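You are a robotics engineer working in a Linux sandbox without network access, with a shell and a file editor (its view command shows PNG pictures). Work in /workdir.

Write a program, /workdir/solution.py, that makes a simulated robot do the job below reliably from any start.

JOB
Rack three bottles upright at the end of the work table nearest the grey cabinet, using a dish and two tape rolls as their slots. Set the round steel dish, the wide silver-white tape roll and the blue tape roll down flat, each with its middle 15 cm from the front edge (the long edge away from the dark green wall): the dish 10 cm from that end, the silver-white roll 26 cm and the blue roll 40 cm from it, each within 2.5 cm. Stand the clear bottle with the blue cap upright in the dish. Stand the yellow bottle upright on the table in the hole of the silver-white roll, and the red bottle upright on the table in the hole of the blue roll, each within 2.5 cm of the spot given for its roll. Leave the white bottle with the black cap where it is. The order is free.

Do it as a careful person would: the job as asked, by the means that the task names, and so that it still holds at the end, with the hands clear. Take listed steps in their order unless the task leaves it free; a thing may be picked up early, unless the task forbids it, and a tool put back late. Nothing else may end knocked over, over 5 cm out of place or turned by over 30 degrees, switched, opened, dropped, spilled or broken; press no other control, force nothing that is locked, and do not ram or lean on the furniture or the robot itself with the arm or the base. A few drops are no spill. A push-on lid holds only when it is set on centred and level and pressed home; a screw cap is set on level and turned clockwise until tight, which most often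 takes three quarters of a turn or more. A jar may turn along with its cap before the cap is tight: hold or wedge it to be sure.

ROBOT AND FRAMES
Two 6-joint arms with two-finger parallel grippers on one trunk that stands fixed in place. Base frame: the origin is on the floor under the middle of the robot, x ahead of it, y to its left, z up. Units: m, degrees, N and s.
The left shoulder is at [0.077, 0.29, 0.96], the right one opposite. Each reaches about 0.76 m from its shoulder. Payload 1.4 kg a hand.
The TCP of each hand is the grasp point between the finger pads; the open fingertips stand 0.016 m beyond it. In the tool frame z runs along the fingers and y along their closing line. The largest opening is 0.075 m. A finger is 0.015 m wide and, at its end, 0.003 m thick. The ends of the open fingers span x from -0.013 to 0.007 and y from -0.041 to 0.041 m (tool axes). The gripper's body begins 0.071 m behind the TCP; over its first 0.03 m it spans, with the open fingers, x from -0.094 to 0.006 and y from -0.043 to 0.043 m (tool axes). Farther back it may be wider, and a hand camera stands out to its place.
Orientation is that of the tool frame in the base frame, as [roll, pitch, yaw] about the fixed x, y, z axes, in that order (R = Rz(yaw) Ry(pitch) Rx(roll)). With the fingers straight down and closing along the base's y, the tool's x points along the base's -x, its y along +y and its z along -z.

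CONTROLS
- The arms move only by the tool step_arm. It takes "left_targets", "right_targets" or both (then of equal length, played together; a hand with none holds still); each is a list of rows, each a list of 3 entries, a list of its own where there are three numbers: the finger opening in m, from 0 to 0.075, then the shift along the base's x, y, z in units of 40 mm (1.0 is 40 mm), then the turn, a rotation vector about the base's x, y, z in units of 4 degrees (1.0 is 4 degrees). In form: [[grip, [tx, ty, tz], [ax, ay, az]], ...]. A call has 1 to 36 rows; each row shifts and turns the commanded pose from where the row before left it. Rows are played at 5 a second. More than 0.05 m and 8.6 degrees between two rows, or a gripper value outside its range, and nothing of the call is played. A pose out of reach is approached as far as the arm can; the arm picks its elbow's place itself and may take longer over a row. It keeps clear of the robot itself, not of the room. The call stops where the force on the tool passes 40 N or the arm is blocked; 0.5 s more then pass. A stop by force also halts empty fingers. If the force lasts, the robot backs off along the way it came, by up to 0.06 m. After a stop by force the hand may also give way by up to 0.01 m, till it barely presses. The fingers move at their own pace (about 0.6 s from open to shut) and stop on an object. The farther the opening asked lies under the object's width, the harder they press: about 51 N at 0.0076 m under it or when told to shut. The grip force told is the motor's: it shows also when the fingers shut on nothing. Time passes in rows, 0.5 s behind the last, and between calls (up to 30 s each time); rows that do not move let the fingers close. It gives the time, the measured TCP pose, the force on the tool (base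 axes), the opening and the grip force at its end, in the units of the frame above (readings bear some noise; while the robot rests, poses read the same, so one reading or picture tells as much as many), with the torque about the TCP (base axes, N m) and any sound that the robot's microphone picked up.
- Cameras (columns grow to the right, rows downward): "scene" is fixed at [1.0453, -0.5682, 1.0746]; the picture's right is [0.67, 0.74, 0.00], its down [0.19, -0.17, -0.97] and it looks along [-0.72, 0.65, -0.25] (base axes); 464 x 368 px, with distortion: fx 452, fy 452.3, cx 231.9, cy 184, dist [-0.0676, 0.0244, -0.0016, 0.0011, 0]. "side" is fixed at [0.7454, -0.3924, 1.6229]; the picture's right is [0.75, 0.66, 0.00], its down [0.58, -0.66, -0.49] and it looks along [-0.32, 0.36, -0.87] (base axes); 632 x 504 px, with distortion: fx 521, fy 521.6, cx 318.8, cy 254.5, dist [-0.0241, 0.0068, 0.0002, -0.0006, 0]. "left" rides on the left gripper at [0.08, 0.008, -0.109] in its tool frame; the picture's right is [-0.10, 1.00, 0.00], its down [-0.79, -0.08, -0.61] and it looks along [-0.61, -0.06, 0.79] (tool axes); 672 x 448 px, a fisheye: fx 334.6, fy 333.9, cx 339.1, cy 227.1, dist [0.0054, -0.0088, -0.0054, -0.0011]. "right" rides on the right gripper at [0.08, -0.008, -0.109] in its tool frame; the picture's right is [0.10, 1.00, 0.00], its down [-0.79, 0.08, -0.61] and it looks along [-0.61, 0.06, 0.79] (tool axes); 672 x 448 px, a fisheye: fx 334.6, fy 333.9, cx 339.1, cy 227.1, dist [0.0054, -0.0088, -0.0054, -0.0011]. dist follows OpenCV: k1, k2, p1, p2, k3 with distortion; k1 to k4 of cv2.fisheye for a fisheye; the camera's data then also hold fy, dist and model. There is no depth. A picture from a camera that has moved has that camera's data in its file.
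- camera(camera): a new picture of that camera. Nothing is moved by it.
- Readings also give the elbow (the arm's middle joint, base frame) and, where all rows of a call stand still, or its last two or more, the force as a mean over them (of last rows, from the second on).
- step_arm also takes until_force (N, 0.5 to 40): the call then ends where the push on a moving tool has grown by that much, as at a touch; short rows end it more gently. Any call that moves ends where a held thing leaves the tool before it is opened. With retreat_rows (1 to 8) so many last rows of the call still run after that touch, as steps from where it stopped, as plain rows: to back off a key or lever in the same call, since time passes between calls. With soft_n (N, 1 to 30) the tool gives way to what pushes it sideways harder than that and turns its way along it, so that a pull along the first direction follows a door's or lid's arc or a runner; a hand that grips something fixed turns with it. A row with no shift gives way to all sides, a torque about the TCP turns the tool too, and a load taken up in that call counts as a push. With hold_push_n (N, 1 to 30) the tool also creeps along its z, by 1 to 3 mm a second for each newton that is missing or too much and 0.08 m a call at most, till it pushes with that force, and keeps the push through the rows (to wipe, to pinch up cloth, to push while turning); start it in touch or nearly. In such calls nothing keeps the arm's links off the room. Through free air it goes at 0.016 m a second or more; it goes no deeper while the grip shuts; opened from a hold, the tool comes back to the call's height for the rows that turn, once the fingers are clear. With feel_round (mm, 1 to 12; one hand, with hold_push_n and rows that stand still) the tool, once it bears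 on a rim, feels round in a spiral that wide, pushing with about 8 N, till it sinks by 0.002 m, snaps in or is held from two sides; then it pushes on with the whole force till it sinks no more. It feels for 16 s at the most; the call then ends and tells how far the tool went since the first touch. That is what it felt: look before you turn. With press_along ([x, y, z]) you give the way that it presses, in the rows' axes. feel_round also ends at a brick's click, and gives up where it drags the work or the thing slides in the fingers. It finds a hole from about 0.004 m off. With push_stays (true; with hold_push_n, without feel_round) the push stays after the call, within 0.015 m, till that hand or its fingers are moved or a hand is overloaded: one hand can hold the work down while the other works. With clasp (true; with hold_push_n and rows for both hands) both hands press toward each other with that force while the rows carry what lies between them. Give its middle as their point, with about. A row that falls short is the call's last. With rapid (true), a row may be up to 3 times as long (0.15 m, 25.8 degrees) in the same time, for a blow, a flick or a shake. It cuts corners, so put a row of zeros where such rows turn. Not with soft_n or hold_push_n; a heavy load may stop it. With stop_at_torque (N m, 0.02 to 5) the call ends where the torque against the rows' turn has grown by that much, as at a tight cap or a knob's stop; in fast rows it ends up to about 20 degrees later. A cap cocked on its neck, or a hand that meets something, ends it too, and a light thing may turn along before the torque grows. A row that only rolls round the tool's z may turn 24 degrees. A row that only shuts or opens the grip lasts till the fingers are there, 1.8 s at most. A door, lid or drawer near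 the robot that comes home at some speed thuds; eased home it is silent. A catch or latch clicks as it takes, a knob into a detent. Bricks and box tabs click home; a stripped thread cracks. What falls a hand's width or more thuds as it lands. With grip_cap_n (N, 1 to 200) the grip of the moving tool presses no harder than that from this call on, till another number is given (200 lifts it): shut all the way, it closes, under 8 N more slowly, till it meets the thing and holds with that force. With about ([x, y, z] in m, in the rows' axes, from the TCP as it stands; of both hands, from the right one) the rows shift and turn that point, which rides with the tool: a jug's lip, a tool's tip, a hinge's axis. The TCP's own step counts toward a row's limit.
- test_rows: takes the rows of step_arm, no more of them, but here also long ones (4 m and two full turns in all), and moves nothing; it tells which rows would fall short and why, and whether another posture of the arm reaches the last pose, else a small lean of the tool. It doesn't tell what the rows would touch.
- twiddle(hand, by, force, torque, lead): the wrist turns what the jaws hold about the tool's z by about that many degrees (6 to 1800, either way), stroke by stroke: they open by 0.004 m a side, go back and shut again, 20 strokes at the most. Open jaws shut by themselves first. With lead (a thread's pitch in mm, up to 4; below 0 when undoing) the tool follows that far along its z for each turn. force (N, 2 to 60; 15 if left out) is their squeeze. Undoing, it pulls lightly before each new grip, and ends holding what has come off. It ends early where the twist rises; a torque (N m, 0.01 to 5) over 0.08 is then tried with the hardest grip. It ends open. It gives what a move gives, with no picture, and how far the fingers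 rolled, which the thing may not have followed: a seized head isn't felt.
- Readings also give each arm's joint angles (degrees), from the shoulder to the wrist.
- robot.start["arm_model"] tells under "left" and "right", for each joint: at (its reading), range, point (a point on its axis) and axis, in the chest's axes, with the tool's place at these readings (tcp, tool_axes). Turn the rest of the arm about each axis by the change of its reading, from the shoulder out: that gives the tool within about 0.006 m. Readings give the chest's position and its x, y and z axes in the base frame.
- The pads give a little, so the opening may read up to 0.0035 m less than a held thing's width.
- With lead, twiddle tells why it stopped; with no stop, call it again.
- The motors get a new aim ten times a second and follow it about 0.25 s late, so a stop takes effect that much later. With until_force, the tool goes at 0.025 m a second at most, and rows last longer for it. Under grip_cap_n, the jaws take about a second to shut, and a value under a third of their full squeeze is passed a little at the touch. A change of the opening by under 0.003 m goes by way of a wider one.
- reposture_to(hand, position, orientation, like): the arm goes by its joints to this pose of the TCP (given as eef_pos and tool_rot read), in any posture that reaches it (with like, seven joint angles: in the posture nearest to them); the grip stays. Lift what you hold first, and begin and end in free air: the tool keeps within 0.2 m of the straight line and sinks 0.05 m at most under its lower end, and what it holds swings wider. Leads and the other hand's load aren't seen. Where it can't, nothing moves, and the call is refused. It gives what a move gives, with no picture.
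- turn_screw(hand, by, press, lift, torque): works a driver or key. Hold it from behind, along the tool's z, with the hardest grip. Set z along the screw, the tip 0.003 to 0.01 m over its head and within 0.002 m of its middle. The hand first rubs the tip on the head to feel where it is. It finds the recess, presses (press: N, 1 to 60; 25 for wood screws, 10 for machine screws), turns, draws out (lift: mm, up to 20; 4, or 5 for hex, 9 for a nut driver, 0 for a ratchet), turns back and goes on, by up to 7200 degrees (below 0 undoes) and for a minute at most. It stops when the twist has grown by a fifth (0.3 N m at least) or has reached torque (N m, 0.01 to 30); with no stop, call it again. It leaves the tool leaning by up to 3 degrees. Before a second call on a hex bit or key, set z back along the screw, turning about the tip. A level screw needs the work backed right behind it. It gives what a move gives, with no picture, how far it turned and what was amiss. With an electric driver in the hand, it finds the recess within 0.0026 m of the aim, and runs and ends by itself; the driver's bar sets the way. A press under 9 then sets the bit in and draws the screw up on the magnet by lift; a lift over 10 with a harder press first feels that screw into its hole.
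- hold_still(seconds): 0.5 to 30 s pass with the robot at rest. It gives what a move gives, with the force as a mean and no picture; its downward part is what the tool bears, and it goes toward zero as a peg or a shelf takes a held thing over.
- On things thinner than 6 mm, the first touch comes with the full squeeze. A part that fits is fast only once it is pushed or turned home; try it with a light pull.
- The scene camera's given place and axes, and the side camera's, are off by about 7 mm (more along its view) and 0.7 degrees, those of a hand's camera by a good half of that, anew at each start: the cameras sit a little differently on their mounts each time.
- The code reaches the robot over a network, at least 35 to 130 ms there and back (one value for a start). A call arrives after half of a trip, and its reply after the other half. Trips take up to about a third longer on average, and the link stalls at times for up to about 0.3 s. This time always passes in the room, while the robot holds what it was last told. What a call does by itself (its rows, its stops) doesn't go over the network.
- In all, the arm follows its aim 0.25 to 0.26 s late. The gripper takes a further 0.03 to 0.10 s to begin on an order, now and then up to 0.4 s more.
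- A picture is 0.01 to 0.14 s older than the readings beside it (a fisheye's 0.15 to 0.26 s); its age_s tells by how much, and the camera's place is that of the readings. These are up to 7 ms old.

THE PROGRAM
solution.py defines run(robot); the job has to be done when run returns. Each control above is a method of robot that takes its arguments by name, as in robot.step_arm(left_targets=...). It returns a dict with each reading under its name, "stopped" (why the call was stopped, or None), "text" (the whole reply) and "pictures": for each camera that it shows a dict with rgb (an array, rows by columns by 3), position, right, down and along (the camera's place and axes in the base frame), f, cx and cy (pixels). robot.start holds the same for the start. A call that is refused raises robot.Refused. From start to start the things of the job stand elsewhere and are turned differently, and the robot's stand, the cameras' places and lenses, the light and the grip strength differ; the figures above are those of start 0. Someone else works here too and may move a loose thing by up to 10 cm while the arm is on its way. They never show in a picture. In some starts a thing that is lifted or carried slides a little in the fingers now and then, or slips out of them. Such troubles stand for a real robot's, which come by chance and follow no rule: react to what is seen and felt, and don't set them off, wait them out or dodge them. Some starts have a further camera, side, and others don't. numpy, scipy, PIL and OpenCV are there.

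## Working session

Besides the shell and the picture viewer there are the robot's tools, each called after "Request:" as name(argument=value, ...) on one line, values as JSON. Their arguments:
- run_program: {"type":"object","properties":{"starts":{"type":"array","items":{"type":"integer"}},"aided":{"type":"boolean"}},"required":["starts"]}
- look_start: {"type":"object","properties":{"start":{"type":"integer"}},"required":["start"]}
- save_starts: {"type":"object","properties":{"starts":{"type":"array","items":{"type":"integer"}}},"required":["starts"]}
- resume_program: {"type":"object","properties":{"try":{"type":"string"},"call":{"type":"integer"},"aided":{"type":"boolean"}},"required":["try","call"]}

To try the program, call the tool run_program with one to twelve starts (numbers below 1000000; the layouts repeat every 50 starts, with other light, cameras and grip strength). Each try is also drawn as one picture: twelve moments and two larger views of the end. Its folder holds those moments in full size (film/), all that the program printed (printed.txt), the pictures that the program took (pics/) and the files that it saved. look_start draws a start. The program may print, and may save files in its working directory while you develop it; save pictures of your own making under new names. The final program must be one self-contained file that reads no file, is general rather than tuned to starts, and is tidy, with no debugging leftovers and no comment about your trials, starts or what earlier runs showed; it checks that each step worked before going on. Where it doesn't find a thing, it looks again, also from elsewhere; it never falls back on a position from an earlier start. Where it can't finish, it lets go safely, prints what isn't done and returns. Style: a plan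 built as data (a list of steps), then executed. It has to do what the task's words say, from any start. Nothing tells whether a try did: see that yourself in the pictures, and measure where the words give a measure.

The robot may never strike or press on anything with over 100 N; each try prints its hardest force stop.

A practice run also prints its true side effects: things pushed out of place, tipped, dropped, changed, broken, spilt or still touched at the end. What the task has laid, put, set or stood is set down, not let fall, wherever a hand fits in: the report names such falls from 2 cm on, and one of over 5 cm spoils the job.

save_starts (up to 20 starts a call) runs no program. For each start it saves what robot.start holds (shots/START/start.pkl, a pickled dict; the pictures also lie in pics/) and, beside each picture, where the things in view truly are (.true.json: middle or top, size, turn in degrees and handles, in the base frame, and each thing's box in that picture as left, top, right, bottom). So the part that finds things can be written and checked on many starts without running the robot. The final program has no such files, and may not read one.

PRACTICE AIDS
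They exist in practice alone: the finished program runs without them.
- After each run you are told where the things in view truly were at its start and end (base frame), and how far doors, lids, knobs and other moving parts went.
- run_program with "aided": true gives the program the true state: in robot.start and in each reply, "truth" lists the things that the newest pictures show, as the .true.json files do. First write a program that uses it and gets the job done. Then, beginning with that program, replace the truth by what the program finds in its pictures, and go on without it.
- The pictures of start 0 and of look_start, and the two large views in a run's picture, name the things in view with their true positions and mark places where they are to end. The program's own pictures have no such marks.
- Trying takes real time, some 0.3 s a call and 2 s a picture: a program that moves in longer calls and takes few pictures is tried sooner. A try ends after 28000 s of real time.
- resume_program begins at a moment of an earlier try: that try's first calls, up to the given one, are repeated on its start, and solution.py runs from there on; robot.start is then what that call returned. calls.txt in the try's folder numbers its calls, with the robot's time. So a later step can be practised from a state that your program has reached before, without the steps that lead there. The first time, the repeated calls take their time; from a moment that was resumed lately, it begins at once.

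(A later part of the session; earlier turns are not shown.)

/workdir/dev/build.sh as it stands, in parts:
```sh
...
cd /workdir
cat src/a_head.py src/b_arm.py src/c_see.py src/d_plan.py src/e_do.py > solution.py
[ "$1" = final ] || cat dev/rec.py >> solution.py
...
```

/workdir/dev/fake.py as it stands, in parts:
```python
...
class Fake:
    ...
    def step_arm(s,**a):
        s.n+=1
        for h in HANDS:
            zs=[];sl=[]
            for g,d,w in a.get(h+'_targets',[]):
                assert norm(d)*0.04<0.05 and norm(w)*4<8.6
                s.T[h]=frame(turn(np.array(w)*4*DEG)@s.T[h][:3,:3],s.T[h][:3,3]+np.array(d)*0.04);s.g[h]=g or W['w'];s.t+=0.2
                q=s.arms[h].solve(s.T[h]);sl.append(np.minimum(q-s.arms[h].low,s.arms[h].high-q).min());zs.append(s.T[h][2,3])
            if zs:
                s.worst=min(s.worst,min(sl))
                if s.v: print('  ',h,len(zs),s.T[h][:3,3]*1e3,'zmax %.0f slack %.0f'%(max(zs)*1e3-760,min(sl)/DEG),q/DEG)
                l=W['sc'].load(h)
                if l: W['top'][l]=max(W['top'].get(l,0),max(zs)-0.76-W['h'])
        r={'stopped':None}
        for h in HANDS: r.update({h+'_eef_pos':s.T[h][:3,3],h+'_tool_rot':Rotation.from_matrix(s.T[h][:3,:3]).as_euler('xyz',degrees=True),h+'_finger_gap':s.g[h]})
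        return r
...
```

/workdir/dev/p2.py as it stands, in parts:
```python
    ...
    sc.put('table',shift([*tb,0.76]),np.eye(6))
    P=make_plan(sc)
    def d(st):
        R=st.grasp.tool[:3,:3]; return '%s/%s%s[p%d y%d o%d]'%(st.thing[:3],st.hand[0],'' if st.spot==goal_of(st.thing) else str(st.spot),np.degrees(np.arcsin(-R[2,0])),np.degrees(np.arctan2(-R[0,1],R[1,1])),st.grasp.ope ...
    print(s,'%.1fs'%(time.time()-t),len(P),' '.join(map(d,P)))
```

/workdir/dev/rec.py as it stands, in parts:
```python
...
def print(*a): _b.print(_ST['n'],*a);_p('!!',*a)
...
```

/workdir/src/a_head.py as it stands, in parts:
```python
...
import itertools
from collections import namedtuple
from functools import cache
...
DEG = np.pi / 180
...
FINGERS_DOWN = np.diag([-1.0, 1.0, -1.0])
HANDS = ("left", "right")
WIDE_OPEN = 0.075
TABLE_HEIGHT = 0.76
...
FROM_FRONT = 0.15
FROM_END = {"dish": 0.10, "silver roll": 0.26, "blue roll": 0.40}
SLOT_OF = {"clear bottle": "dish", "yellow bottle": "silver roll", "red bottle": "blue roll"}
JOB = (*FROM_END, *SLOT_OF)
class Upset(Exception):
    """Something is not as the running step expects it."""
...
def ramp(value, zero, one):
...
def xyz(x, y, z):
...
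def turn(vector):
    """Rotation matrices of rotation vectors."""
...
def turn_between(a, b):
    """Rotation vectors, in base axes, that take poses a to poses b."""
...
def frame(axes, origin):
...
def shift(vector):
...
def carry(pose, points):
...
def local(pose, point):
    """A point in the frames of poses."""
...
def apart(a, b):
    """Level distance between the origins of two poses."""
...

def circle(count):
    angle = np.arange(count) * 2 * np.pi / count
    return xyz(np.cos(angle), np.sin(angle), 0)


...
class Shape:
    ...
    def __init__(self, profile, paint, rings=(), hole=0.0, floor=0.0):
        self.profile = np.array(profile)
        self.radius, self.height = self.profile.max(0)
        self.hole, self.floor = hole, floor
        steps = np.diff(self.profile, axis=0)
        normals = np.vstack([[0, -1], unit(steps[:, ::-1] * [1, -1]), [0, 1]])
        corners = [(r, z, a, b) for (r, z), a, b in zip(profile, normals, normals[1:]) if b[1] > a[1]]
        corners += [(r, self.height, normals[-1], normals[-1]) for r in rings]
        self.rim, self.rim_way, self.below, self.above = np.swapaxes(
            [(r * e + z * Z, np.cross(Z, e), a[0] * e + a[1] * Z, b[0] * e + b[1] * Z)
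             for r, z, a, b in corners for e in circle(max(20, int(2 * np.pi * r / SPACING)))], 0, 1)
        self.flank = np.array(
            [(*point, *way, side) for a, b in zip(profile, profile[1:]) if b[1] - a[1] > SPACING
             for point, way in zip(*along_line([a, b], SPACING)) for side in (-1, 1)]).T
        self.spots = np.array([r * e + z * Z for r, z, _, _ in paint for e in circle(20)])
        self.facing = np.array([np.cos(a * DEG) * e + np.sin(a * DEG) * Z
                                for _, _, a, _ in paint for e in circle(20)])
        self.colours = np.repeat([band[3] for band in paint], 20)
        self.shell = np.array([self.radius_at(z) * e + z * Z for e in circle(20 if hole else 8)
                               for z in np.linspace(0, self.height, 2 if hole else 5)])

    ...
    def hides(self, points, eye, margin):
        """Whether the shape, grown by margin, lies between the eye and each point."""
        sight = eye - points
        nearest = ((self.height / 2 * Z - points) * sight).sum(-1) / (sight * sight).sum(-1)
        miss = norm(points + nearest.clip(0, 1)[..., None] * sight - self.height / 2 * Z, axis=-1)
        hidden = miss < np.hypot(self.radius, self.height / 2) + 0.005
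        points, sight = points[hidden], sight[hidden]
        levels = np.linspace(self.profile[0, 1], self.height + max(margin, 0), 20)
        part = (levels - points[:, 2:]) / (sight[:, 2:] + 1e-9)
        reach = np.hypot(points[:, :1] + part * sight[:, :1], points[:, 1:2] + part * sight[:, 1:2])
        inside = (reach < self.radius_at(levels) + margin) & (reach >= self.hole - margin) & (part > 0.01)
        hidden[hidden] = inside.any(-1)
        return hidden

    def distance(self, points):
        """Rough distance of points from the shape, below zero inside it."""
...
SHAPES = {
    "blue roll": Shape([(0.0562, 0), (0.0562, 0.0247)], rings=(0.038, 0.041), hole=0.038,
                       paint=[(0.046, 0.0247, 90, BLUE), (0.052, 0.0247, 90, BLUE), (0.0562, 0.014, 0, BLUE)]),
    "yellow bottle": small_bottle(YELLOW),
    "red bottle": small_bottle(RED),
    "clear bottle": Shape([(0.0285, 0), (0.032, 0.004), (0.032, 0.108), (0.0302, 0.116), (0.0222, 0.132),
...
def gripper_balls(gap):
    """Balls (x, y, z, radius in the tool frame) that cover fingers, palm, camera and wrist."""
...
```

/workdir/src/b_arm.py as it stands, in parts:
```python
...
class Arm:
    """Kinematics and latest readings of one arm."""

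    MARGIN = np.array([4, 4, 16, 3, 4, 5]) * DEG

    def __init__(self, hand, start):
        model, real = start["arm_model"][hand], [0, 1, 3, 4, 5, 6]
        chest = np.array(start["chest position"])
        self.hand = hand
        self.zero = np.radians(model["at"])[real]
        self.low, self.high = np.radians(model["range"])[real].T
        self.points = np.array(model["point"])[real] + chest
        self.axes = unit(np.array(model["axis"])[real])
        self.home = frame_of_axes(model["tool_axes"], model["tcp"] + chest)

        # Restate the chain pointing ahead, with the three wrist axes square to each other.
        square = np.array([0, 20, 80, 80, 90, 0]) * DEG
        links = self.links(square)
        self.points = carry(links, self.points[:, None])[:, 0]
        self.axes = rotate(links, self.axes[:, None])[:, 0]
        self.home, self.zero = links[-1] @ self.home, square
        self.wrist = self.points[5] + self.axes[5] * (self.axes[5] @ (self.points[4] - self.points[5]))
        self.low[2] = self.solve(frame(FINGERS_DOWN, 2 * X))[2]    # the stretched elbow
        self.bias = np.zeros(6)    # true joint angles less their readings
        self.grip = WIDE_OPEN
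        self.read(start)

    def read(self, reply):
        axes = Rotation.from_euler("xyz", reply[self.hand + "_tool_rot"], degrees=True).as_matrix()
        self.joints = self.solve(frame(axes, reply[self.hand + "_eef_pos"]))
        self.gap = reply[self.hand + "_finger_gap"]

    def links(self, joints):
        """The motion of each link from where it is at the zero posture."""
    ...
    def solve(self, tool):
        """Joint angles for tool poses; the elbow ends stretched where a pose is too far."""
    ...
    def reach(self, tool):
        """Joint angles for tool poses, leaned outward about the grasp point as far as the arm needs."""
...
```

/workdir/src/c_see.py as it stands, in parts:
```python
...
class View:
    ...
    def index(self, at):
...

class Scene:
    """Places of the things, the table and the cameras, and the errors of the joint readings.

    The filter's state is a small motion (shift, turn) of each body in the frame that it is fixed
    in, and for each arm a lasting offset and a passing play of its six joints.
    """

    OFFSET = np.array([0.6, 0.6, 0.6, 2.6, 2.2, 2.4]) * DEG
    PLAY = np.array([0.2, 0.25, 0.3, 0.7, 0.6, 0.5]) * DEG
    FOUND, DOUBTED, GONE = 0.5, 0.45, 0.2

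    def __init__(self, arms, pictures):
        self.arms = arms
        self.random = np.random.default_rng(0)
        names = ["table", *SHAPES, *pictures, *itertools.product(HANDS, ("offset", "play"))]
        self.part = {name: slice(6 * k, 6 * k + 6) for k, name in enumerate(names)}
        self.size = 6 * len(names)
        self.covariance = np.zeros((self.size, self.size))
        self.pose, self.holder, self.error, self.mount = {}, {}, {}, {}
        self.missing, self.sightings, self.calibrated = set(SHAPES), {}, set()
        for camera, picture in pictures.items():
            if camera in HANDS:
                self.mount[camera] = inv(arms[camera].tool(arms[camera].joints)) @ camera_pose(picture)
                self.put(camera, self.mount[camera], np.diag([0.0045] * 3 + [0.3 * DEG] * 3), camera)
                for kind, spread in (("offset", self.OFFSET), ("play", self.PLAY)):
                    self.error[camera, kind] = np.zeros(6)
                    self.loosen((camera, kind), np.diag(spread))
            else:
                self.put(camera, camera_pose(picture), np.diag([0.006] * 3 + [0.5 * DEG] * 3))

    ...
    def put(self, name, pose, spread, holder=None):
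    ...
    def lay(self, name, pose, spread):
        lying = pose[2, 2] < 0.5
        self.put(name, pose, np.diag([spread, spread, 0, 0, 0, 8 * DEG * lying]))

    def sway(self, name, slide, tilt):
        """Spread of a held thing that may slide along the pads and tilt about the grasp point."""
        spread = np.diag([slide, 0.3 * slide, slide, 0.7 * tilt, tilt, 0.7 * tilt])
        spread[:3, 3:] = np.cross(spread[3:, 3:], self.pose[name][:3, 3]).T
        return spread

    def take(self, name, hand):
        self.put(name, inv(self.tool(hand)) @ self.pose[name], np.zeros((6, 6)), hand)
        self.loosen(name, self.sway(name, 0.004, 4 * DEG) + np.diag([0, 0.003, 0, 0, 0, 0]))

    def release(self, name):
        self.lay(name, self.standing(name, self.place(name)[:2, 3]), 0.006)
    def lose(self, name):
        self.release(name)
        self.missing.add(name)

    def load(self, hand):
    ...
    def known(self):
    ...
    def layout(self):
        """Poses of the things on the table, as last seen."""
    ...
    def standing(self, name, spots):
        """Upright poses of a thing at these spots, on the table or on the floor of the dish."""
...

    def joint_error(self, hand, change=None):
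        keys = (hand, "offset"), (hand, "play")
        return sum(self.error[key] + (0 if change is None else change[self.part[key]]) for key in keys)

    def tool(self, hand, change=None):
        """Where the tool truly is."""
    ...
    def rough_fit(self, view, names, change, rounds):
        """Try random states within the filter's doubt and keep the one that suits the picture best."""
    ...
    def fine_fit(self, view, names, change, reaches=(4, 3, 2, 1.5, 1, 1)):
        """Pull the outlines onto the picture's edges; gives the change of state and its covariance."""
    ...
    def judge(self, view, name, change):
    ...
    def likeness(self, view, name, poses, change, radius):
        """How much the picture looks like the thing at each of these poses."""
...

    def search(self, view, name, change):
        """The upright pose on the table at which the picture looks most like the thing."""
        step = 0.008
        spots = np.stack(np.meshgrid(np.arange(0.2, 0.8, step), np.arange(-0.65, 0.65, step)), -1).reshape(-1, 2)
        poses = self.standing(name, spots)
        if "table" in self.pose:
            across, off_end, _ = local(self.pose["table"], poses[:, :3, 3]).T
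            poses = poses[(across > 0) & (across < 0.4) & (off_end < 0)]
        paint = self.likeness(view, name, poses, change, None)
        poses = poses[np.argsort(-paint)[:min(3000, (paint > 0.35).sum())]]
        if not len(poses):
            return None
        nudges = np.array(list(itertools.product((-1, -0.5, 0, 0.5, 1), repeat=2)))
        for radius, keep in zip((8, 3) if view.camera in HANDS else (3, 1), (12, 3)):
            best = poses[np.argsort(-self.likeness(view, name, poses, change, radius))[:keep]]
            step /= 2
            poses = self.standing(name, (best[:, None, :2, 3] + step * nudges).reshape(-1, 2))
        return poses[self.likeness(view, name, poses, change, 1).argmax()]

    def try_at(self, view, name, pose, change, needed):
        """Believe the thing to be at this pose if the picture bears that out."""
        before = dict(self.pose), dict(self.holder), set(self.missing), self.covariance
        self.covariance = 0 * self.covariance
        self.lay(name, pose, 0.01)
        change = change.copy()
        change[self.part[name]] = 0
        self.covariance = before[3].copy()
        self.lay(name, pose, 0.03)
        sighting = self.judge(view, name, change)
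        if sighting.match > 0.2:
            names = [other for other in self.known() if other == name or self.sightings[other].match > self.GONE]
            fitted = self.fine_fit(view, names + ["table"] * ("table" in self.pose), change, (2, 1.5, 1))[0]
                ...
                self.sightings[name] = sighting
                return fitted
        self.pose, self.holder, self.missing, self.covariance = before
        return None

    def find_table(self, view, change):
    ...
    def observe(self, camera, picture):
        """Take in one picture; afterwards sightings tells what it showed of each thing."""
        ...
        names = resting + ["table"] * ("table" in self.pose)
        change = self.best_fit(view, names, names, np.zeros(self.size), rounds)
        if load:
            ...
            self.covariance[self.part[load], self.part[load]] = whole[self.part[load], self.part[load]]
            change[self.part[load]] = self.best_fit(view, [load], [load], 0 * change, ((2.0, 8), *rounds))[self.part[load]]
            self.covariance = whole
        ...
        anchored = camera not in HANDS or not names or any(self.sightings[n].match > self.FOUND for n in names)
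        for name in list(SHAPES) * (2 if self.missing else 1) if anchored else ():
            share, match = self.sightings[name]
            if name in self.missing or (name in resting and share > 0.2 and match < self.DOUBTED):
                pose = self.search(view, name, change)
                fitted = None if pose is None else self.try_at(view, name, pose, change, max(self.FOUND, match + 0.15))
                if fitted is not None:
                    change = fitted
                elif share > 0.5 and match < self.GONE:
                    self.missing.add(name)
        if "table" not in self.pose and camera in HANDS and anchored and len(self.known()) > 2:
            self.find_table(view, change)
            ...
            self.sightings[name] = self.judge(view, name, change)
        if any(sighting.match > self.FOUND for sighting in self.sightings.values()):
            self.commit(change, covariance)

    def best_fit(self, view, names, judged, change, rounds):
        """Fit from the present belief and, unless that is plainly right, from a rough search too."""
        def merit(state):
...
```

View /tmp/m.png

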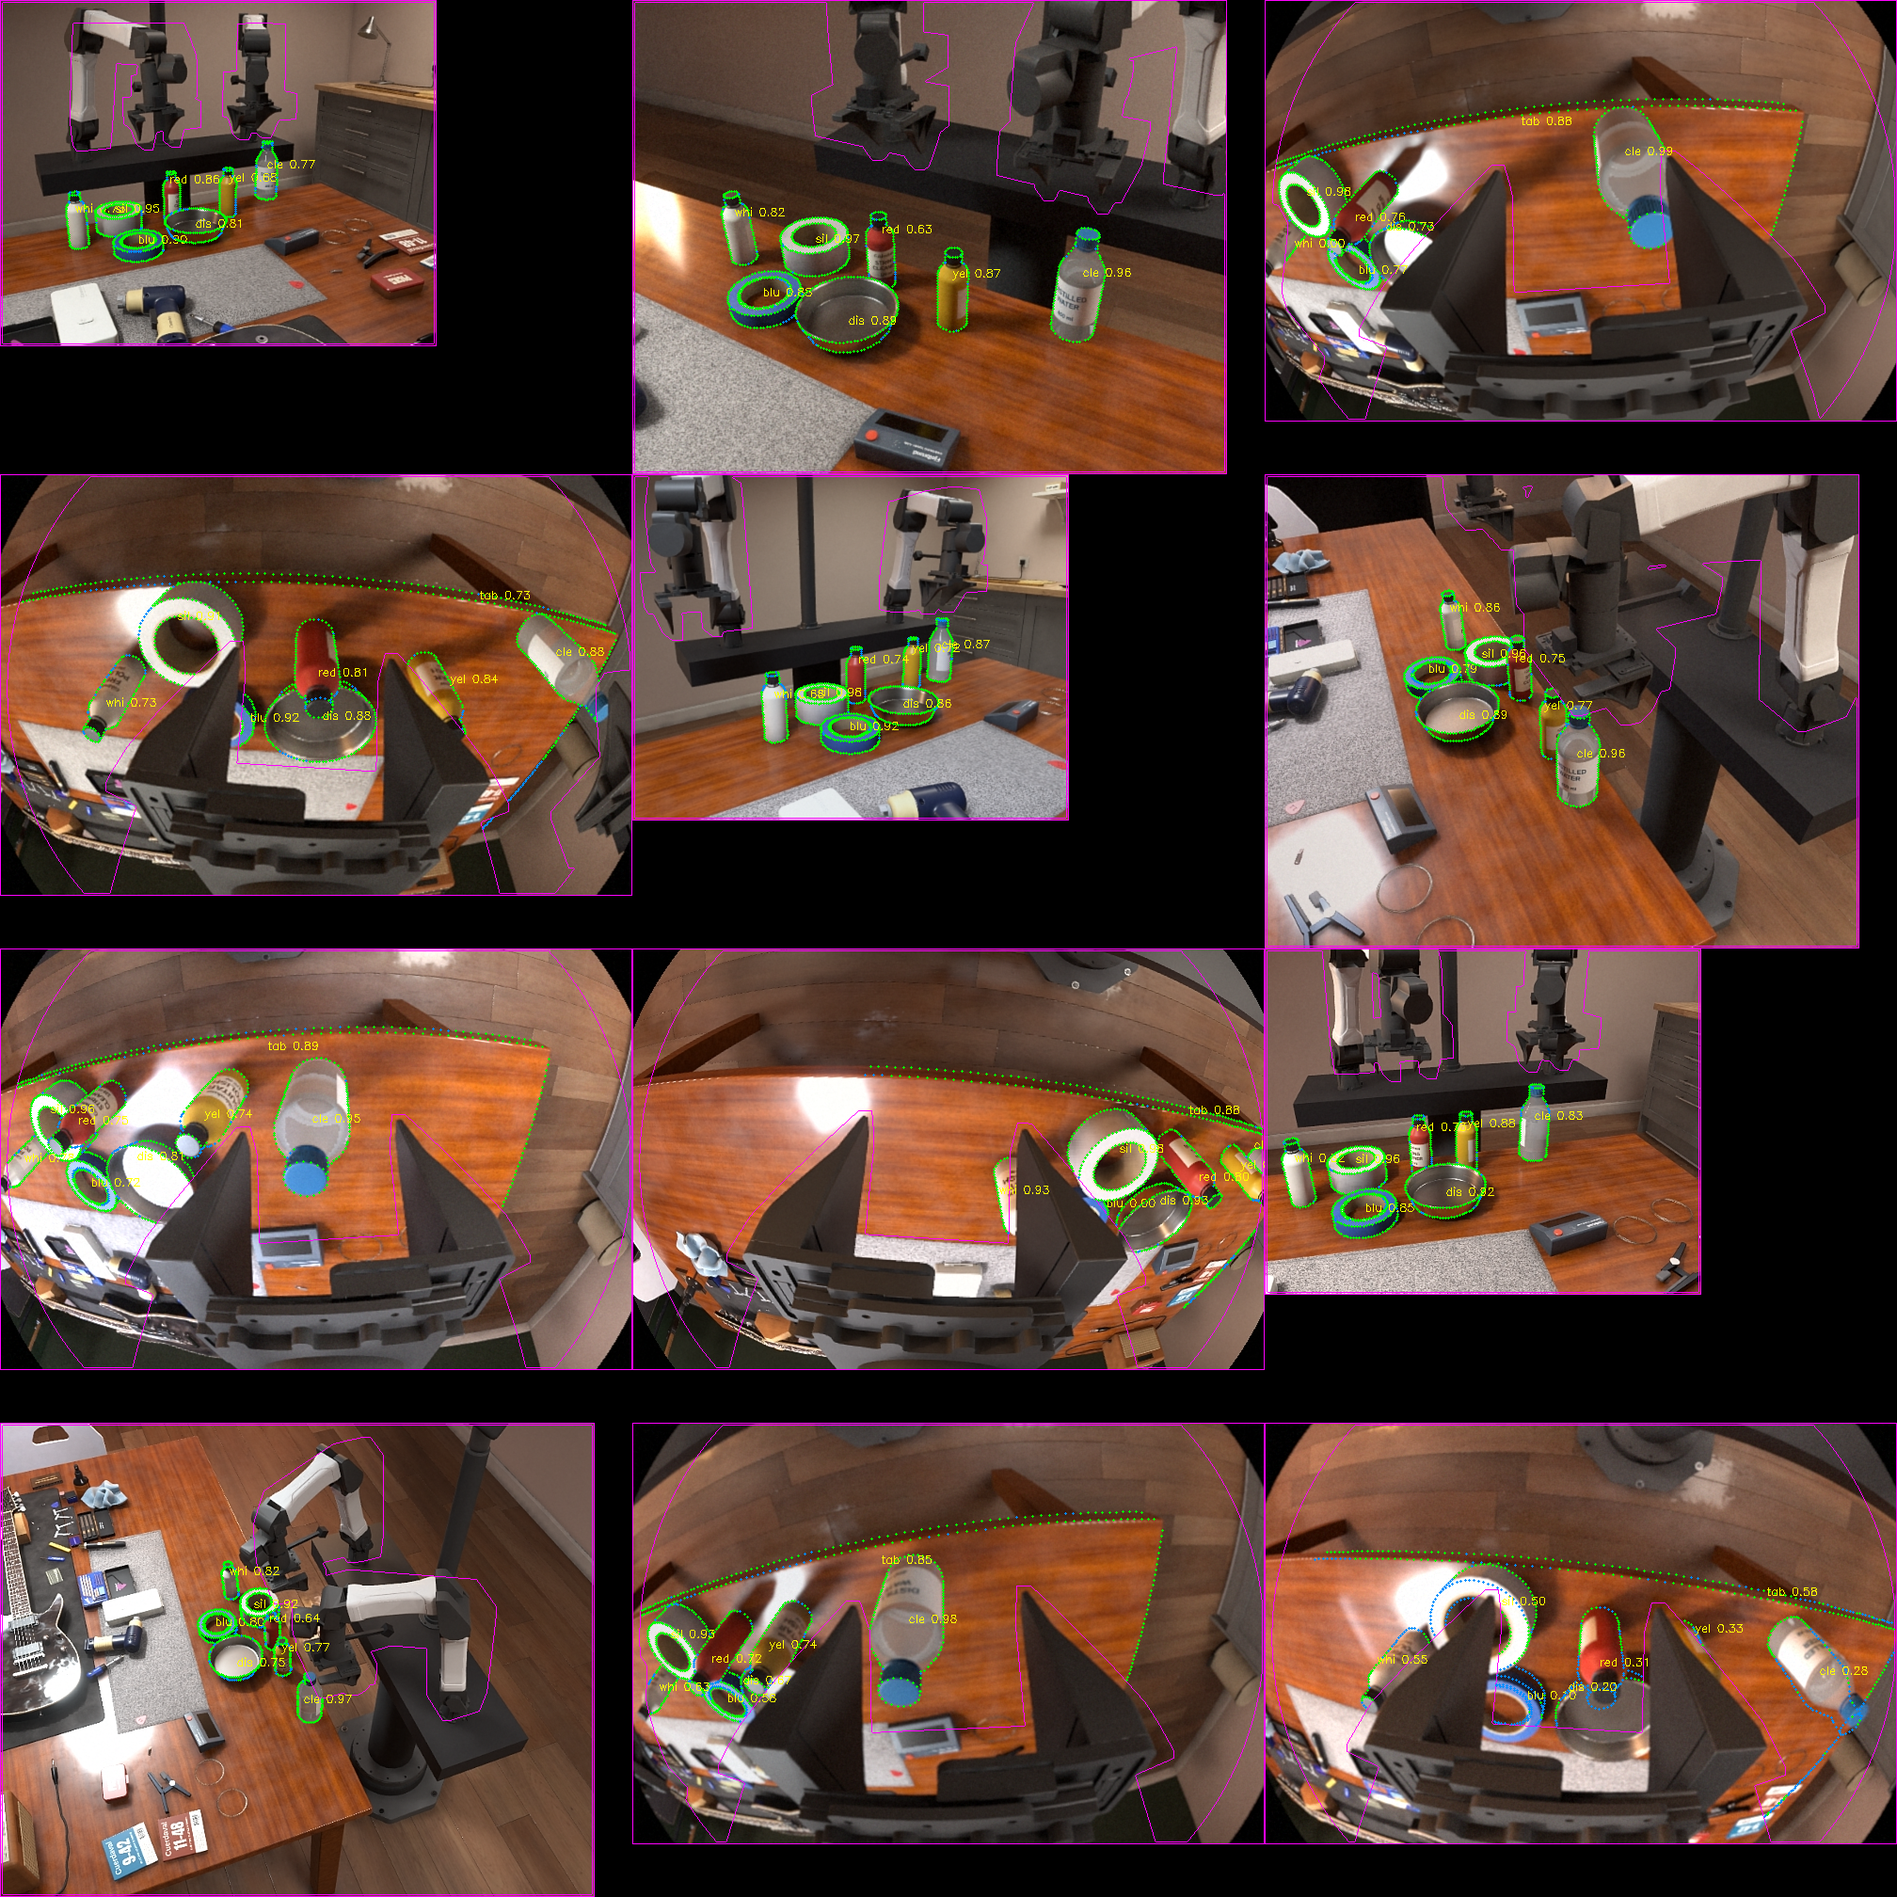

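```bash
cd /workdir && cp -r src /tmp/src_v1 && python3 - <<'E'
import re
def sub(f,a,b,n=1):
    s=open(f).read();assert s.count(a)>=1,(f,a);open(f,'w').write(s.replace(a,b,n))
f='src/a_head.py'
sub(f,'''def circle(count):''','''def upright(pose):
    return pose[2, 2] > np.cos(7 * DEG)


def circle(count):''')
sub(f,'''        self.hole, self.floor = hole, floor
''','''        self.hole, self.floor, self.middle = hole, floor, self.height / 2 * Z
''')
sub(f,'((self.height / 2 * Z - points)','((self.middle - points)')
sub(f,'* sight - self.height / 2 * Z,','* sight - self.middle,')

f='src/b_arm.py'
sub(f,'''    MARGIN = np.array([4, 4, 16, 3, 4, 5]) * DEG
''','''    MARGIN = np.array([4, 4, 16, 3, 4, 5]) * DEG
    FRICTION = np.array([0.2, 0.6, 0.4, 0.25, 0.3, 0.25]) * DEG    # how far a moving joint trails its aim
''')
sub(f,'''        self.grip = WIDE_OPEN
''','''        self.lag = np.zeros(6)     # aims less the readings
        self.grip = WIDE_OPEN
''')
sub(f,'''        self.gap = reply[self.hand + "_finger_gap"]
''','''        self.gap = reply[self.hand + "_finger_gap"]
        self.support = reply.get(self.hand + "_mean force", reply[self.hand + "_ft_force"])[2]
''')
s=open(f).read().rstrip('\n')+'''

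    def lead(self, joints):
        """Tool poses to aim at, so that the joints pass through these angles in spite of friction."""
        lags = [self.lag]
        for step in np.diff(joints, axis=0):
            self.lag = (self.lag + (4 * step).clip(-self.FRICTION, self.FRICTION)).clip(-self.FRICTION, self.FRICTION)
            lags.append(self.lag)
        return self.tool(joints + lags)


'''
open(f,'w').write(s)

f='src/c_see.py'
sub(f,'FOUND, DOUBTED, GONE = 0.5, 0.45, 0.2','SURE, FOUND, DOUBTED, GONE = 0.72, 0.5, 0.45, 0.2')
sub(f,'''        self.missing, self.sightings, self.calibrated = set(SHAPES), {}, set()
''','''        self.missing, self.sightings, self.calibrated = set(SHAPES), {}, set()
        self.strayed = set()    # things that got lost and so may no longer stand upright
''')
sub(f,'''        lying = pose[2, 2] < 0.5
        self.put(name, pose, np.diag([spread, spread, 0, 0, 0, 8 * DEG * lying]))
''','''        loose = 0 if upright(pose) else 1
        self.put(name, pose, np.diag([spread, spread, 0.01 * loose] + [6 * DEG * loose] * 3))
''')
sub(f,'''        self.release(name)
        self.missing.add(name)
''','''        if self.holder[name]:
            self.release(name)
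        self.missing.add(name)
        self.strayed.add(name)
''')
sub(f,'''np.diag([0, 0.003, 0, 0, 0, 0]))
''','''np.diag([0, 0.003, 0, 0, 0, 0]))
        self.strayed.discard(name)
''')
sub(f,"spread = np.diag([slide, 0.3 * slide, slide,","spread = np.diag([slide, 0.3 * slide, 1.5 * slide,")
sub(f,'''    def joint_error(self''','''    def toppled(self, name, guesses):
        """Poses from rows of (x, y, bearing, tilt, share of the height of the slot that it may lean on)."""
        shape = SHAPES[name]
        x, y, bearing, tilt, raised = np.moveaxis(guesses, -1, 0)
        middles = frame(turn(xyz(-tilt * np.sin(bearing), tilt * np.cos(bearing), 0)), xyz(x, y, 0))
        poses, prop = middles @ shift(-shape.middle), 0
        for other, pose in self.layout().items():
            if other != name and SHAPES[other].hole and not shape.hole:
                prop = np.maximum(prop, SHAPES[other].height * (apart(middles, pose) < SHAPES[other].radius))
        poses[..., 2, 3] += TABLE_HEIGHT + prop * raised.clip(0, 1) - carry(poses, shape.shell)[..., 2].min(-1)
        return poses

    def joint_error(self''')
sub(f,'''    def search(self, view, name, change):''','''    def search_standing(self, view, name, change):''')
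sub(f,'''    def try_at(self''','''    def search_toppled(self, view, name, change):
        """The leaning or lying pose, near its last place, at which the picture looks most like the thing."""
        count, most = 24000, 60 * DEG if SHAPES[name].hole else 150 * DEG
        spots = self.pose[name][:2, 3] + self.random.normal(size=(count, 2)) * self.random.uniform(0.01, 0.2, (count, 1))
        guesses = np.c_[spots, self.random.uniform((0, 8 * DEG, -0.3), (2 * np.pi, most, 1.2), (count, 3))]
        guesses[:, 3] = np.minimum(guesses[:, 3], 90 * DEG)
        wide, narrow = (8, 3) if view.camera in HANDS else (3, 1)
        for radius, keep in ((None, 3000), (wide, 48)):
            guesses = guesses[np.argsort(-self.likeness(view, name, self.toppled(name, guesses), change, radius))[:keep]]
        spread = np.array([0.008, 0.008, 10 * DEG, 8 * DEG, 0.3])
        for scale, radius in ((1, wide), (0.6, narrow), (0.4, narrow), (0.25, 1), (0.15, 1)):
            nudges = scale * spread * self.random.normal(size=(len(guesses), 1200 // len(guesses), 5))
            nudges[:, 0] = 0
            trials = guesses[:, None] + nudges
            scores = self.likeness(view, name, self.toppled(name, trials.reshape(-1, 5)), change, radius)
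            scores = scores.reshape(len(guesses), -1)
            better = np.argsort(-scores.max(1))[:len(guesses) // 2]
            guesses = trials[better, scores.argmax(1)[better]]
        pose = self.toppled(name, guesses[0])
        return None if upright(pose) else pose

    def find(self, view, name, change):
        """Search the picture for a thing that is missing or does not show well where it is believed to be."""
        share, match = self.sightings[name]
        searches = [(self.search_standing, self.FOUND)] + [(self.search_toppled, 0.6)] * (name in self.strayed)
        for search, needed in searches:
            pose = search(view, name, change) if self.sightings[name].match < self.SURE else None
            if pose is not None:
                change = self.try_at(view, name, pose, change, max(needed, self.sightings[name].match + 0.12))
        if share > 0.5 and self.sightings[name].match < self.GONE:
            self.lose(name)
        return change

    def try_at(self''')
sub(f,'''        self.pose, self.holder, self.missing, self.covariance = before
        return None
''','''        self.pose, self.holder, self.missing, self.covariance = before
        return change
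''')
sub(f,'''            if name in self.missing or (name in resting and share > 0.2 and match < self.DOUBTED):
                pose = self.search(view, name, change)
                fitted = None if pose is None else self.try_at(view, name, pose, change, max(self.FOUND, match + 0.15))
                if fitted is not None:
                    change = fitted
                elif share > 0.5 and match < self.GONE:
                    self.missing.add(name)
''','''            enough = self.SURE if name in self.strayed else self.DOUBTED
            if name in self.missing or (name in resting and share > 0.2 and match < enough):
                change = self.find(view, name, change)
''')
sub(f,"list(SHAPES) * (2 if self.missing else 1)","list(SHAPES) * (2 if self.missing - self.strayed else 1)")
sub(f,'''        if any(sighting.match > self.FOUND for sighting in self.sightings.values()):
''','''        if merit(self.sightings[name] for name in names) > self.FOUND:
''')
sub(f,"self.best_fit(view, names, names,","self.best_fit(view, names,")
sub(f,"self.best_fit(view, [load], [load],","self.best_fit(view, [load],")
s=open(f).read();s=s[:s.index('    def best_fit(')]+'''    def best_fit(self, view, names, change, rounds):
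        """Fit from the present belief and, as long as that is not plainly right, from rough searches too."""
        best, top = change, -1
        for start, enough in ((change, 0.78), (None, 0.65), (None, 0.6), (None, 0)):
            fit = self.fine_fit(view, names, self.rough_fit(view, names, change, rounds) if start is None else start)[0]
            value = merit(self.judge(view, name, fit) for name in names)
            if value > top:
                best, top = fit, value
            if top > enough or not names:
                break
        return best
'''
s=s.replace('''class Scene:''','''def merit(sightings):
    share, match = np.reshape(list(sightings), (-1, 2)).T
    return share @ match / max(share.sum(), 1e-6)


class Scene:''')
s=s.replace('''        share, match = self.sightings[name]
        searches =''','''        share = self.sightings[name].share
        searches =''')
open(f,'w').write(s)
E
cat > src/d_plan.py <<'E'


# ---------------------------------------------------------------- grasps

# A hold, in the thing's frame: distance from its axis, height of the grasp point, height at which the
# tapering pads are centred, lean of the wall, opening before, width held, cost, and pitches of the tool.
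Hold = namedtuple("Hold", "radius height level lean opening width cost pitches")
Grasp = namedtuple("Grasp", "tool opening width cost")

FROM_ABOVE = (0, 10, 20, 30, 40)
FROM_THE_SIDE = (-70, -55, 55, 70)    # for a bottle that has fallen over
SMALL_BOTTLE_HOLDS = [Hold(0, 0.086, 0.086, 0, WIDE_OPEN, 0.044, 0, FROM_ABOVE),
                      Hold(0, 0.128, 0.123, 0, 0.054, 0.024, 0.3, FROM_ABOVE),
                      Hold(0, 0.080, 0.080, 0, 0.068, 0.044, 1, FROM_THE_SIDE),
                      Hold(0, 0.122, 0.122, 0, 0.050, 0.024, 1.4, FROM_THE_SIDE)]
HOLDS = {
    "dish": [Hold(0.0715, 0.037, 0.041, 22, 0.036, 0.003, 0, FROM_ABOVE)],
    "silver roll": [Hold(0.046, 0.037, 0.048, 0, 0.055, 0.022, 0, FROM_ABOVE)],
    "blue roll": [Hold(0.046, 0.022, 0.025, 0, 0.052, 0.020, 0, FROM_ABOVE)],
    "clear bottle": [Hold(0, 0.165, 0.163, 0, 0.066, 0.030, 0, FROM_ABOVE),
                     Hold(0, 0.096, 0.096, 0, WIDE_OPEN, 0.064, 1, FROM_THE_SIDE),
                     Hold(0, 0.162, 0.162, 0, 0.058, 0.030, 1.8, FROM_THE_SIDE)],
    "yellow bottle": SMALL_BOTTLE_HOLDS,
    "red bottle": SMALL_BOTTLE_HOLDS,
}
SPINS = frame(turn(np.arange(0, 360, 15)[:, None] * DEG * Z), np.zeros(3))
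LIFT = 0.05
LEAST_CLEARANCE = 0.006


def grasps_of(hold):
    for pitch, side in itertools.product(hold.pitches, (1, -1) if hold.radius else (1,)):
        pad_middle = np.copysign(0.0065, pitch) + (hold.level - hold.height) * np.tan((17.5 - pitch) * DEG)
        axes = turn(-side * hold.lean * DEG * X) @ turn(-pitch * DEG * Y) @ FINGERS_DOWN
        yield Grasp(frame(axes, (-pad_middle, side * hold.radius, hold.height)), hold.opening, hold.width,
                    hold.cost + min(0.3 * ((pitch - 10) / 30) ** 2, 0.8))


GRASPS = {name: [grasp for hold in holds for grasp in grasps_of(hold)] for name, holds in HOLDS.items()}


def strain(arm, tools):
    """Cost of the postures that reach tool poses and lift from them; infinite out of reach."""
    joints = arm.solve(np.array([tools, shift(LIFT * Z) @ tools]))
    slack = arm.slack(joints).min(0)
    twist = 0.04 * joints[0, ..., 5] ** 2 + 0.3 * (joints[0, ..., 4] - 90 * DEG) ** 2
    return np.where(slack > 0, 0.2 * ramp(slack, 8 * DEG, 0) + twist, np.inf)


def clearance(tools, balls, layout):
    """The least distance between balls that ride on the tool and the things of a layout."""
    least = np.ones(tools.shape[:-2])
    for name, pose in layout.items():
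        distances = SHAPES[name].distance(carry(inv(pose) @ tools, balls[..., :3])) - balls[..., 3]
        least = np.minimum(least, distances.min(-1))
    return least


def altitude(tools, balls):
    """The least height over the table of balls that ride on the tool."""
    return (carry(tools, balls[..., :3])[..., 2] - balls[..., 3]).min(-1) - TABLE_HEIGHT


def tightness(room):
    return np.where(room > LEAST_CLEARANCE, 1.5 * ramp(room, 0.03, 0) ** 2, np.inf)


def straying(tools, balls, table):
    """Cost of coming near the robot's trunk, or low over the back of the table, where tools lie."""
    points, radii = carry(tools, balls[..., :3]), balls[..., 3]
    across, _, height = np.moveaxis(local(table, points), -1, 0)
    from_tools, from_trunk = np.maximum(0.28 - across, height - 0.04) - radii, points[..., 0] - 0.14 - radii
    return ramp(from_tools.min(-1), 0.015, -0.03) + 3 * ramp(from_trunk.min(-1), 0.015, -0.12)


# ---------------------------------------------------------------- the plan

# A spot: distances from the table's front edge and from its end, and the room that a toppled thing takes besides.
Spot = namedtuple("Spot", "from_front from_end sprawl", defaults=[0])
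Step = namedtuple("Step", "thing hand grasp spot")

GOALS = {name: Spot(FROM_FRONT, FROM_END[SLOT_OF.get(name, name)]) for name in JOB}
SPARE_SPOTS = [Spot(from_front, cm / 100) for from_front in (0.09, 0.13, 0.17, 0.2) for cm in range(26, 80, 4)]


def separation(a, b):
    return np.hypot(a.from_front - b.from_front, a.from_end - b.from_end)


def spot_of(scene, name):
    pose, shape = scene.place(name), SHAPES[name]
    across, off_end, _ = local(scene.pose["table"], (pose @ shift(shape.middle))[:3, 3])
    return Spot(across, -off_end, 0 if upright(pose) or scene.holder[name] else shape.height / 2)


def spots_of(scene):
    return {name: spot_of(scene, name) for name in scene.layout() if "table" in scene.pose}


def slot_at(name, spot):
    """The slot that a thing goes into at this spot, if any."""
    return SLOT_OF.get(name) if spot == GOALS[name] else None


def pose_at(scene, name, spot):
    slot = slot_at(name, spot)
    return scene.pose["table"] @ shift((spot.from_front, -spot.from_end, SHAPES[slot].floor if slot else 0))


def leeway(name):
    """How far from its spot a thing may be left; in the dish, any place on its floor will do."""
    return 0.034 if SLOT_OF.get(name) == "dish" else 0.017


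def unfinished(spots):
    """The things of the job that are not yet where they belong."""
    def home(name):
        return name in spots and not spots[name].sprawl and separation(spots[name], GOALS[name]) < leeway(name)

    return [name for name in JOB if not (home(name) and home(SLOT_OF.get(name, name)))]


def vacant(name, spot, spots):
    """Whether a thing fits at a spot among the others."""
    slot = slot_at(name, spot)
    return slot not in unfinished(spots) and all(
        separation(spot, at) > SHAPES[name].radius + SHAPES[other].radius + at.sprawl + LEAST_CLEARANCE
        for other, at in spots.items() if other not in (name, slot))


def hindrance(name, spot, spots):
    """Cost of the things that stand in the way when one is carried straight to a spot."""
    line = np.linspace(spots[name][:2], spot[:2], 20)
    return sum(4 * SHAPES[other].height
               * ramp(norm(line - at[:2], axis=1).min() - SHAPES[name].radius - SHAPES[other].radius, 0.04, -0.08)
               for other, at in spots.items() if other not in (name, slot_at(name, spot)))


def make_plan(scene, failures):
    """The cheapest list of steps that finishes the job, or as much of it as can be done.

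    Grasps like those of the steps in failures cost more, so that another way gets tried.
    """
    present = spots_of(scene)

    def pose(name, spot):
        return scene.pose[name] if spot == present[name] else pose_at(scene, name, spot)

    @cache
    def hands_at(name, spot):
        return (np.array([pose(name, spot) @ SPINS @ grasp.tool for grasp in GRASPS[name]]),
                np.array([[gripper_balls(grasp.opening)] for grasp in GRASPS[name]]))

    @cache
    def effort(hand, name, spot):
        tools, balls = hands_at(name, spot)
        on_thing = inv(pose(name, spot)) @ tools
        costs = strain(scene.arms[hand], tools) + straying(tools, balls, scene.pose["table"])
        like = sum(ramp(norm(on_thing - step.grasp.tool, axis=(-1, -2)), 0.8, 0)
                   for step in failures if (step.thing, step.hand) == (name, hand))
        askew = abs(tools[..., 2, 1] - on_thing[..., 2, 1]) > 0.2    # the fingers could not come down around it
        return np.where(askew | (altitude(tools, balls) < 0.002), np.inf, costs + 0.1 * like ** 2)

    @cache
    def room(name, spot, other, at):
        return clearance(*hands_at(name, spot), {other: pose(other, at)})

    def handling(hand, name, spot, spots):
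        """Cost of each grasp and spin for having the thing in the hand at this spot."""
        costs = effort(hand, name, spot)
        if costs.min() < np.inf and len(spots) > 1:
            rooms = [room(name, spot, other, at) for other, at in spots.items() if other != name]
            costs = costs + tightness(np.min(rooms, 0))
        return costs

    def single(name, spot, spots):
        for hand in HANDS if vacant(name, spot, spots) else ():
            placing = handling(hand, name, spot, spots).min(1) + [grasp.cost for grasp in GRASPS[name]]
            costs = handling(hand, name, spots[name], spots) + placing[:, None]
            kind, spin = np.unravel_index(costs.argmin(), costs.shape)
            if costs.min() < np.inf:
                grasp = GRASPS[name][kind]
                step = Step(name, hand, grasp._replace(tool=SPINS[spin] @ grasp.tool), spot)
                yield 1 + costs.min() + hindrance(name, spot, spots), [step]

    def deliveries(name, spots):
        """Ways to the goal: in one go, or else by a spare spot where either hand takes it up anew."""
        ways = list(single(name, GOALS[name], spots))
        if vacant(name, GOALS[name], spots) and all(cost > 2.5 for cost, _ in ways):
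            ways += [(cost + more, first + second) for spot in SPARE_SPOTS
                     for cost, first in single(name, spot, spots)
                     for more, second in single(name, GOALS[name], {**spots, name: spot})]
        return ways

    def asides(name, spots):
        rack = {slot: GOALS[slot] for slot in FROM_END}
        return [way for spot in SPARE_SPOTS if vacant(name, spot, rack) for way in single(name, spot, spots)]

    def burdened(name, spots):
        """Whether another thing stands in it or leans on it."""
        own = pose(name, spots[name])
        return upright(own) and any(
            apart(pose(other, at) @ shift(SHAPES[other].shell), own).min() < SHAPES[name].radius - 0.008
            for other, at in spots.items() if other != name)

    @cache
    def finish(layout, detours):
        spots = dict(layout)
        movable = [name for name in JOB if name in scene.known() and not burdened(name, spots)]
        choices = [deliveries(name, spots) for name in unfinished(spots) if name in movable]
        if detours and set(unfinished(spots)) & set(scene.known()) and not any(choices):
            choices, detours = [asides(name, spots) for name in movable], detours - 1
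        plans = [(20 * len(unfinished(spots)), [])]
        for cost, steps in (min(ways, key=lambda way: way[0]) for ways in choices if ways):
            more, rest = finish(tuple({**spots, steps[-1].thing: steps[-1].spot}.items()), detours)
            plans.append((cost + more, steps + rest))
        return min(plans, key=lambda plan: plan[0])

    return finish(tuple(present.items()), 2)[1]


def setting_down(scene, hand, spot, opening):
    """Cost of each spin for setting down at a spot what the hand holds, just as it holds it."""
    arm, name, balls = scene.arms[hand], scene.load(hand), gripper_balls(opening)
    tools = pose_at(scene, name, spot) @ SPINS @ inv(scene.pose[name])
    beyond_reach = 3 - arm.slack(arm.solve(tools)) + 20 * norm(arm.tool(arm.reach(tools)) - tools, axis=(1, 2))
    return (np.minimum(strain(arm, tools), beyond_reach) + straying(tools, balls, scene.pose["table"])
            + tightness(clearance(tools, balls, scene.layout())))


def refuge(scene, hand):
    """The handiest free spot for what the hand holds."""
    name, spots = scene.load(hand), spots_of(scene)
    below = spot_of(scene, name)
    choices = [GOALS[name], *SPARE_SPOTS] + [below] * bool(0.025 < below.from_front < 0.3 - SHAPES[name].radius)
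    return min(choices, key=lambda spot: (not vacant(name, spot, spots), 10 * separation(spot, below)
                                          + setting_down(scene, hand, spot, scene.arms[hand].gap + 0.03).min()))
E
cat > src/e_do.py <<'E'


# ---------------------------------------------------------------- ways through the air

CRUISE = TABLE_HEIGHT + 0.24
CLIMBS = np.array([0, 0.012, 0.025, 0.04, 0.06, 0.08, 0.1, 0.125, 0.15, 0.175, 0.2, 0.23])
BERTH = 0.03    # room to keep from all things on the way


def lookout(x, y, heading):
    return frame(turn(heading * DEG * Z) @ turn(-12 * DEG * Y) @ FINGERS_DOWN, (x, y, CRUISE + 0.02))


PARKED = {"left": lookout(0.24, 0.51, 45), "right": lookout(0.24, -0.51, -45)}
LOOKOUTS = [("left", lookout(0.31, 0.27, 0)), ("right", lookout(0.31, -0.18, 0)), ("left", lookout(0.33, 0.06, -10)),
            ("right", lookout(0.42, -0.3, 35)), ("left", lookout(0.44, 0.25, -55)), ("right", lookout(0.44, -0.05, 60))]


def lookout_before(tool):
    """A lookout from which the hand sees where it is going."""
    heading = np.arctan2(-tool[0, 1], tool[1, 1])
    return lookout(tool[0, 3] - 0.05 * np.cos(heading), tool[1, 3] - 0.05 * np.sin(heading), heading / DEG)


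def straight(start, goal, count=8):
    part = np.linspace(0, 1, count)[:, None]
    return frame(turn(part * turn_between(start, goal)) @ start[:3, :3],
                 start[:3, 3] + part * (goal[:3, 3] - start[:3, 3]))


def arches(arm, start, goal, lowest):
    """Many rows of tool poses that go up, across and down to a goal, of various heights and bulges."""
    spin = np.diff(arm.reach(np.array([start, goal])), axis=0)[0] @ arm.axes[:, 2] * Z
    rest = turn_between(start, turn(-spin) @ goal[:3, :3])
    part = np.r_[np.zeros(5), np.linspace(0, 1, 25), np.ones(5)][:, None]
    rise = np.r_[np.arange(5) / 5, np.ones(25), np.arange(5)[::-1] / 5][:, None]
    line = start[:3, 3] + part * (goal[:3, 3] - start[:3, 3])
    sideways = np.cross(Z, line[-1] - line[0])
    bulges = [0 * line] + [size * sideways * np.sin(np.pi * skewed)
                           for size in (-0.4, -0.28, -0.18, -0.09, 0.09, 0.18, 0.28, 0.4)
                           for skewed in (part, part ** 2, (1 - part) ** 2)]
    levels = max(lowest, line[:, 2].min()) + CLIMBS
    return frame(turn(part * spin) @ turn(part * rest) @ start[:3, :3],
                 [line + bulge + rise * np.maximum(level - line[:, 2:], 0) * Z
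                  for level in levels[(levels < CRUISE + 0.17) | (CLIMBS == 0)] for bulge in bulges])


def route(scene, hand, goal, lowest):
    """Tool poses that lead to a goal: within reach, well clear of all things, short and low."""
    arm, start, load = scene.arms[hand], scene.tool(hand), scene.load(hand)
    ways = arches(arm, start, goal, lowest)
    joints = arm.reach(ways)
    tools, slack, balls = arm.tool(joints), arm.slack(joints), gripper_balls(max(arm.gap, arm.grip))
    costs = (norm(np.diff(ways[..., :3, 3], axis=1), axis=-1).sum(-1)
             + 10 * ramp(slack.min(-1), -9 * DEG, -15 * DEG) + 0.3 * ramp(slack, 4 * DEG, -8 * DEG).mean(-1)
             + norm(tools - ways, axis=(-1, -2)).max(-1) * (0.5 if load else 0.1))
    if load:
        shell = carry(scene.pose[load], SHAPES[load].shell)
        balls = np.vstack([balls, np.c_[shell, np.full(len(shell), 0.003)]])
        across, _, height = np.moveaxis(local(scene.pose["table"], (tools @ scene.pose[load])[..., :3, 3]), -1, 0)
        costs += 3 * height.mean(-1) + 5 * ramp(across, 0.07, -0.02).mean(-1)
    if "table" in scene.pose:
        costs += straying(tools, balls, scene.pose["table"]).max(-1)
    room = np.minimum(clearance(tools, balls, scene.layout()), altitude(tools, balls) + 0.01)
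    wanted = np.minimum(room[:, :1] + 0.4 * apart(ways, start), room[:, -1:] + 0.4 * apart(ways, goal))
    lack = np.maximum(np.minimum(wanted, BERTH) - room, 0)
    best = (costs + 30 * lack.mean(-1) + 30 * lack.max(-1) + 20 * ramp(room[:, 5:-5].min(-1), 0.012, -0.03)).argmin()
    if room[best, 5:-5].min() < min(0.003, room[best, 0]):
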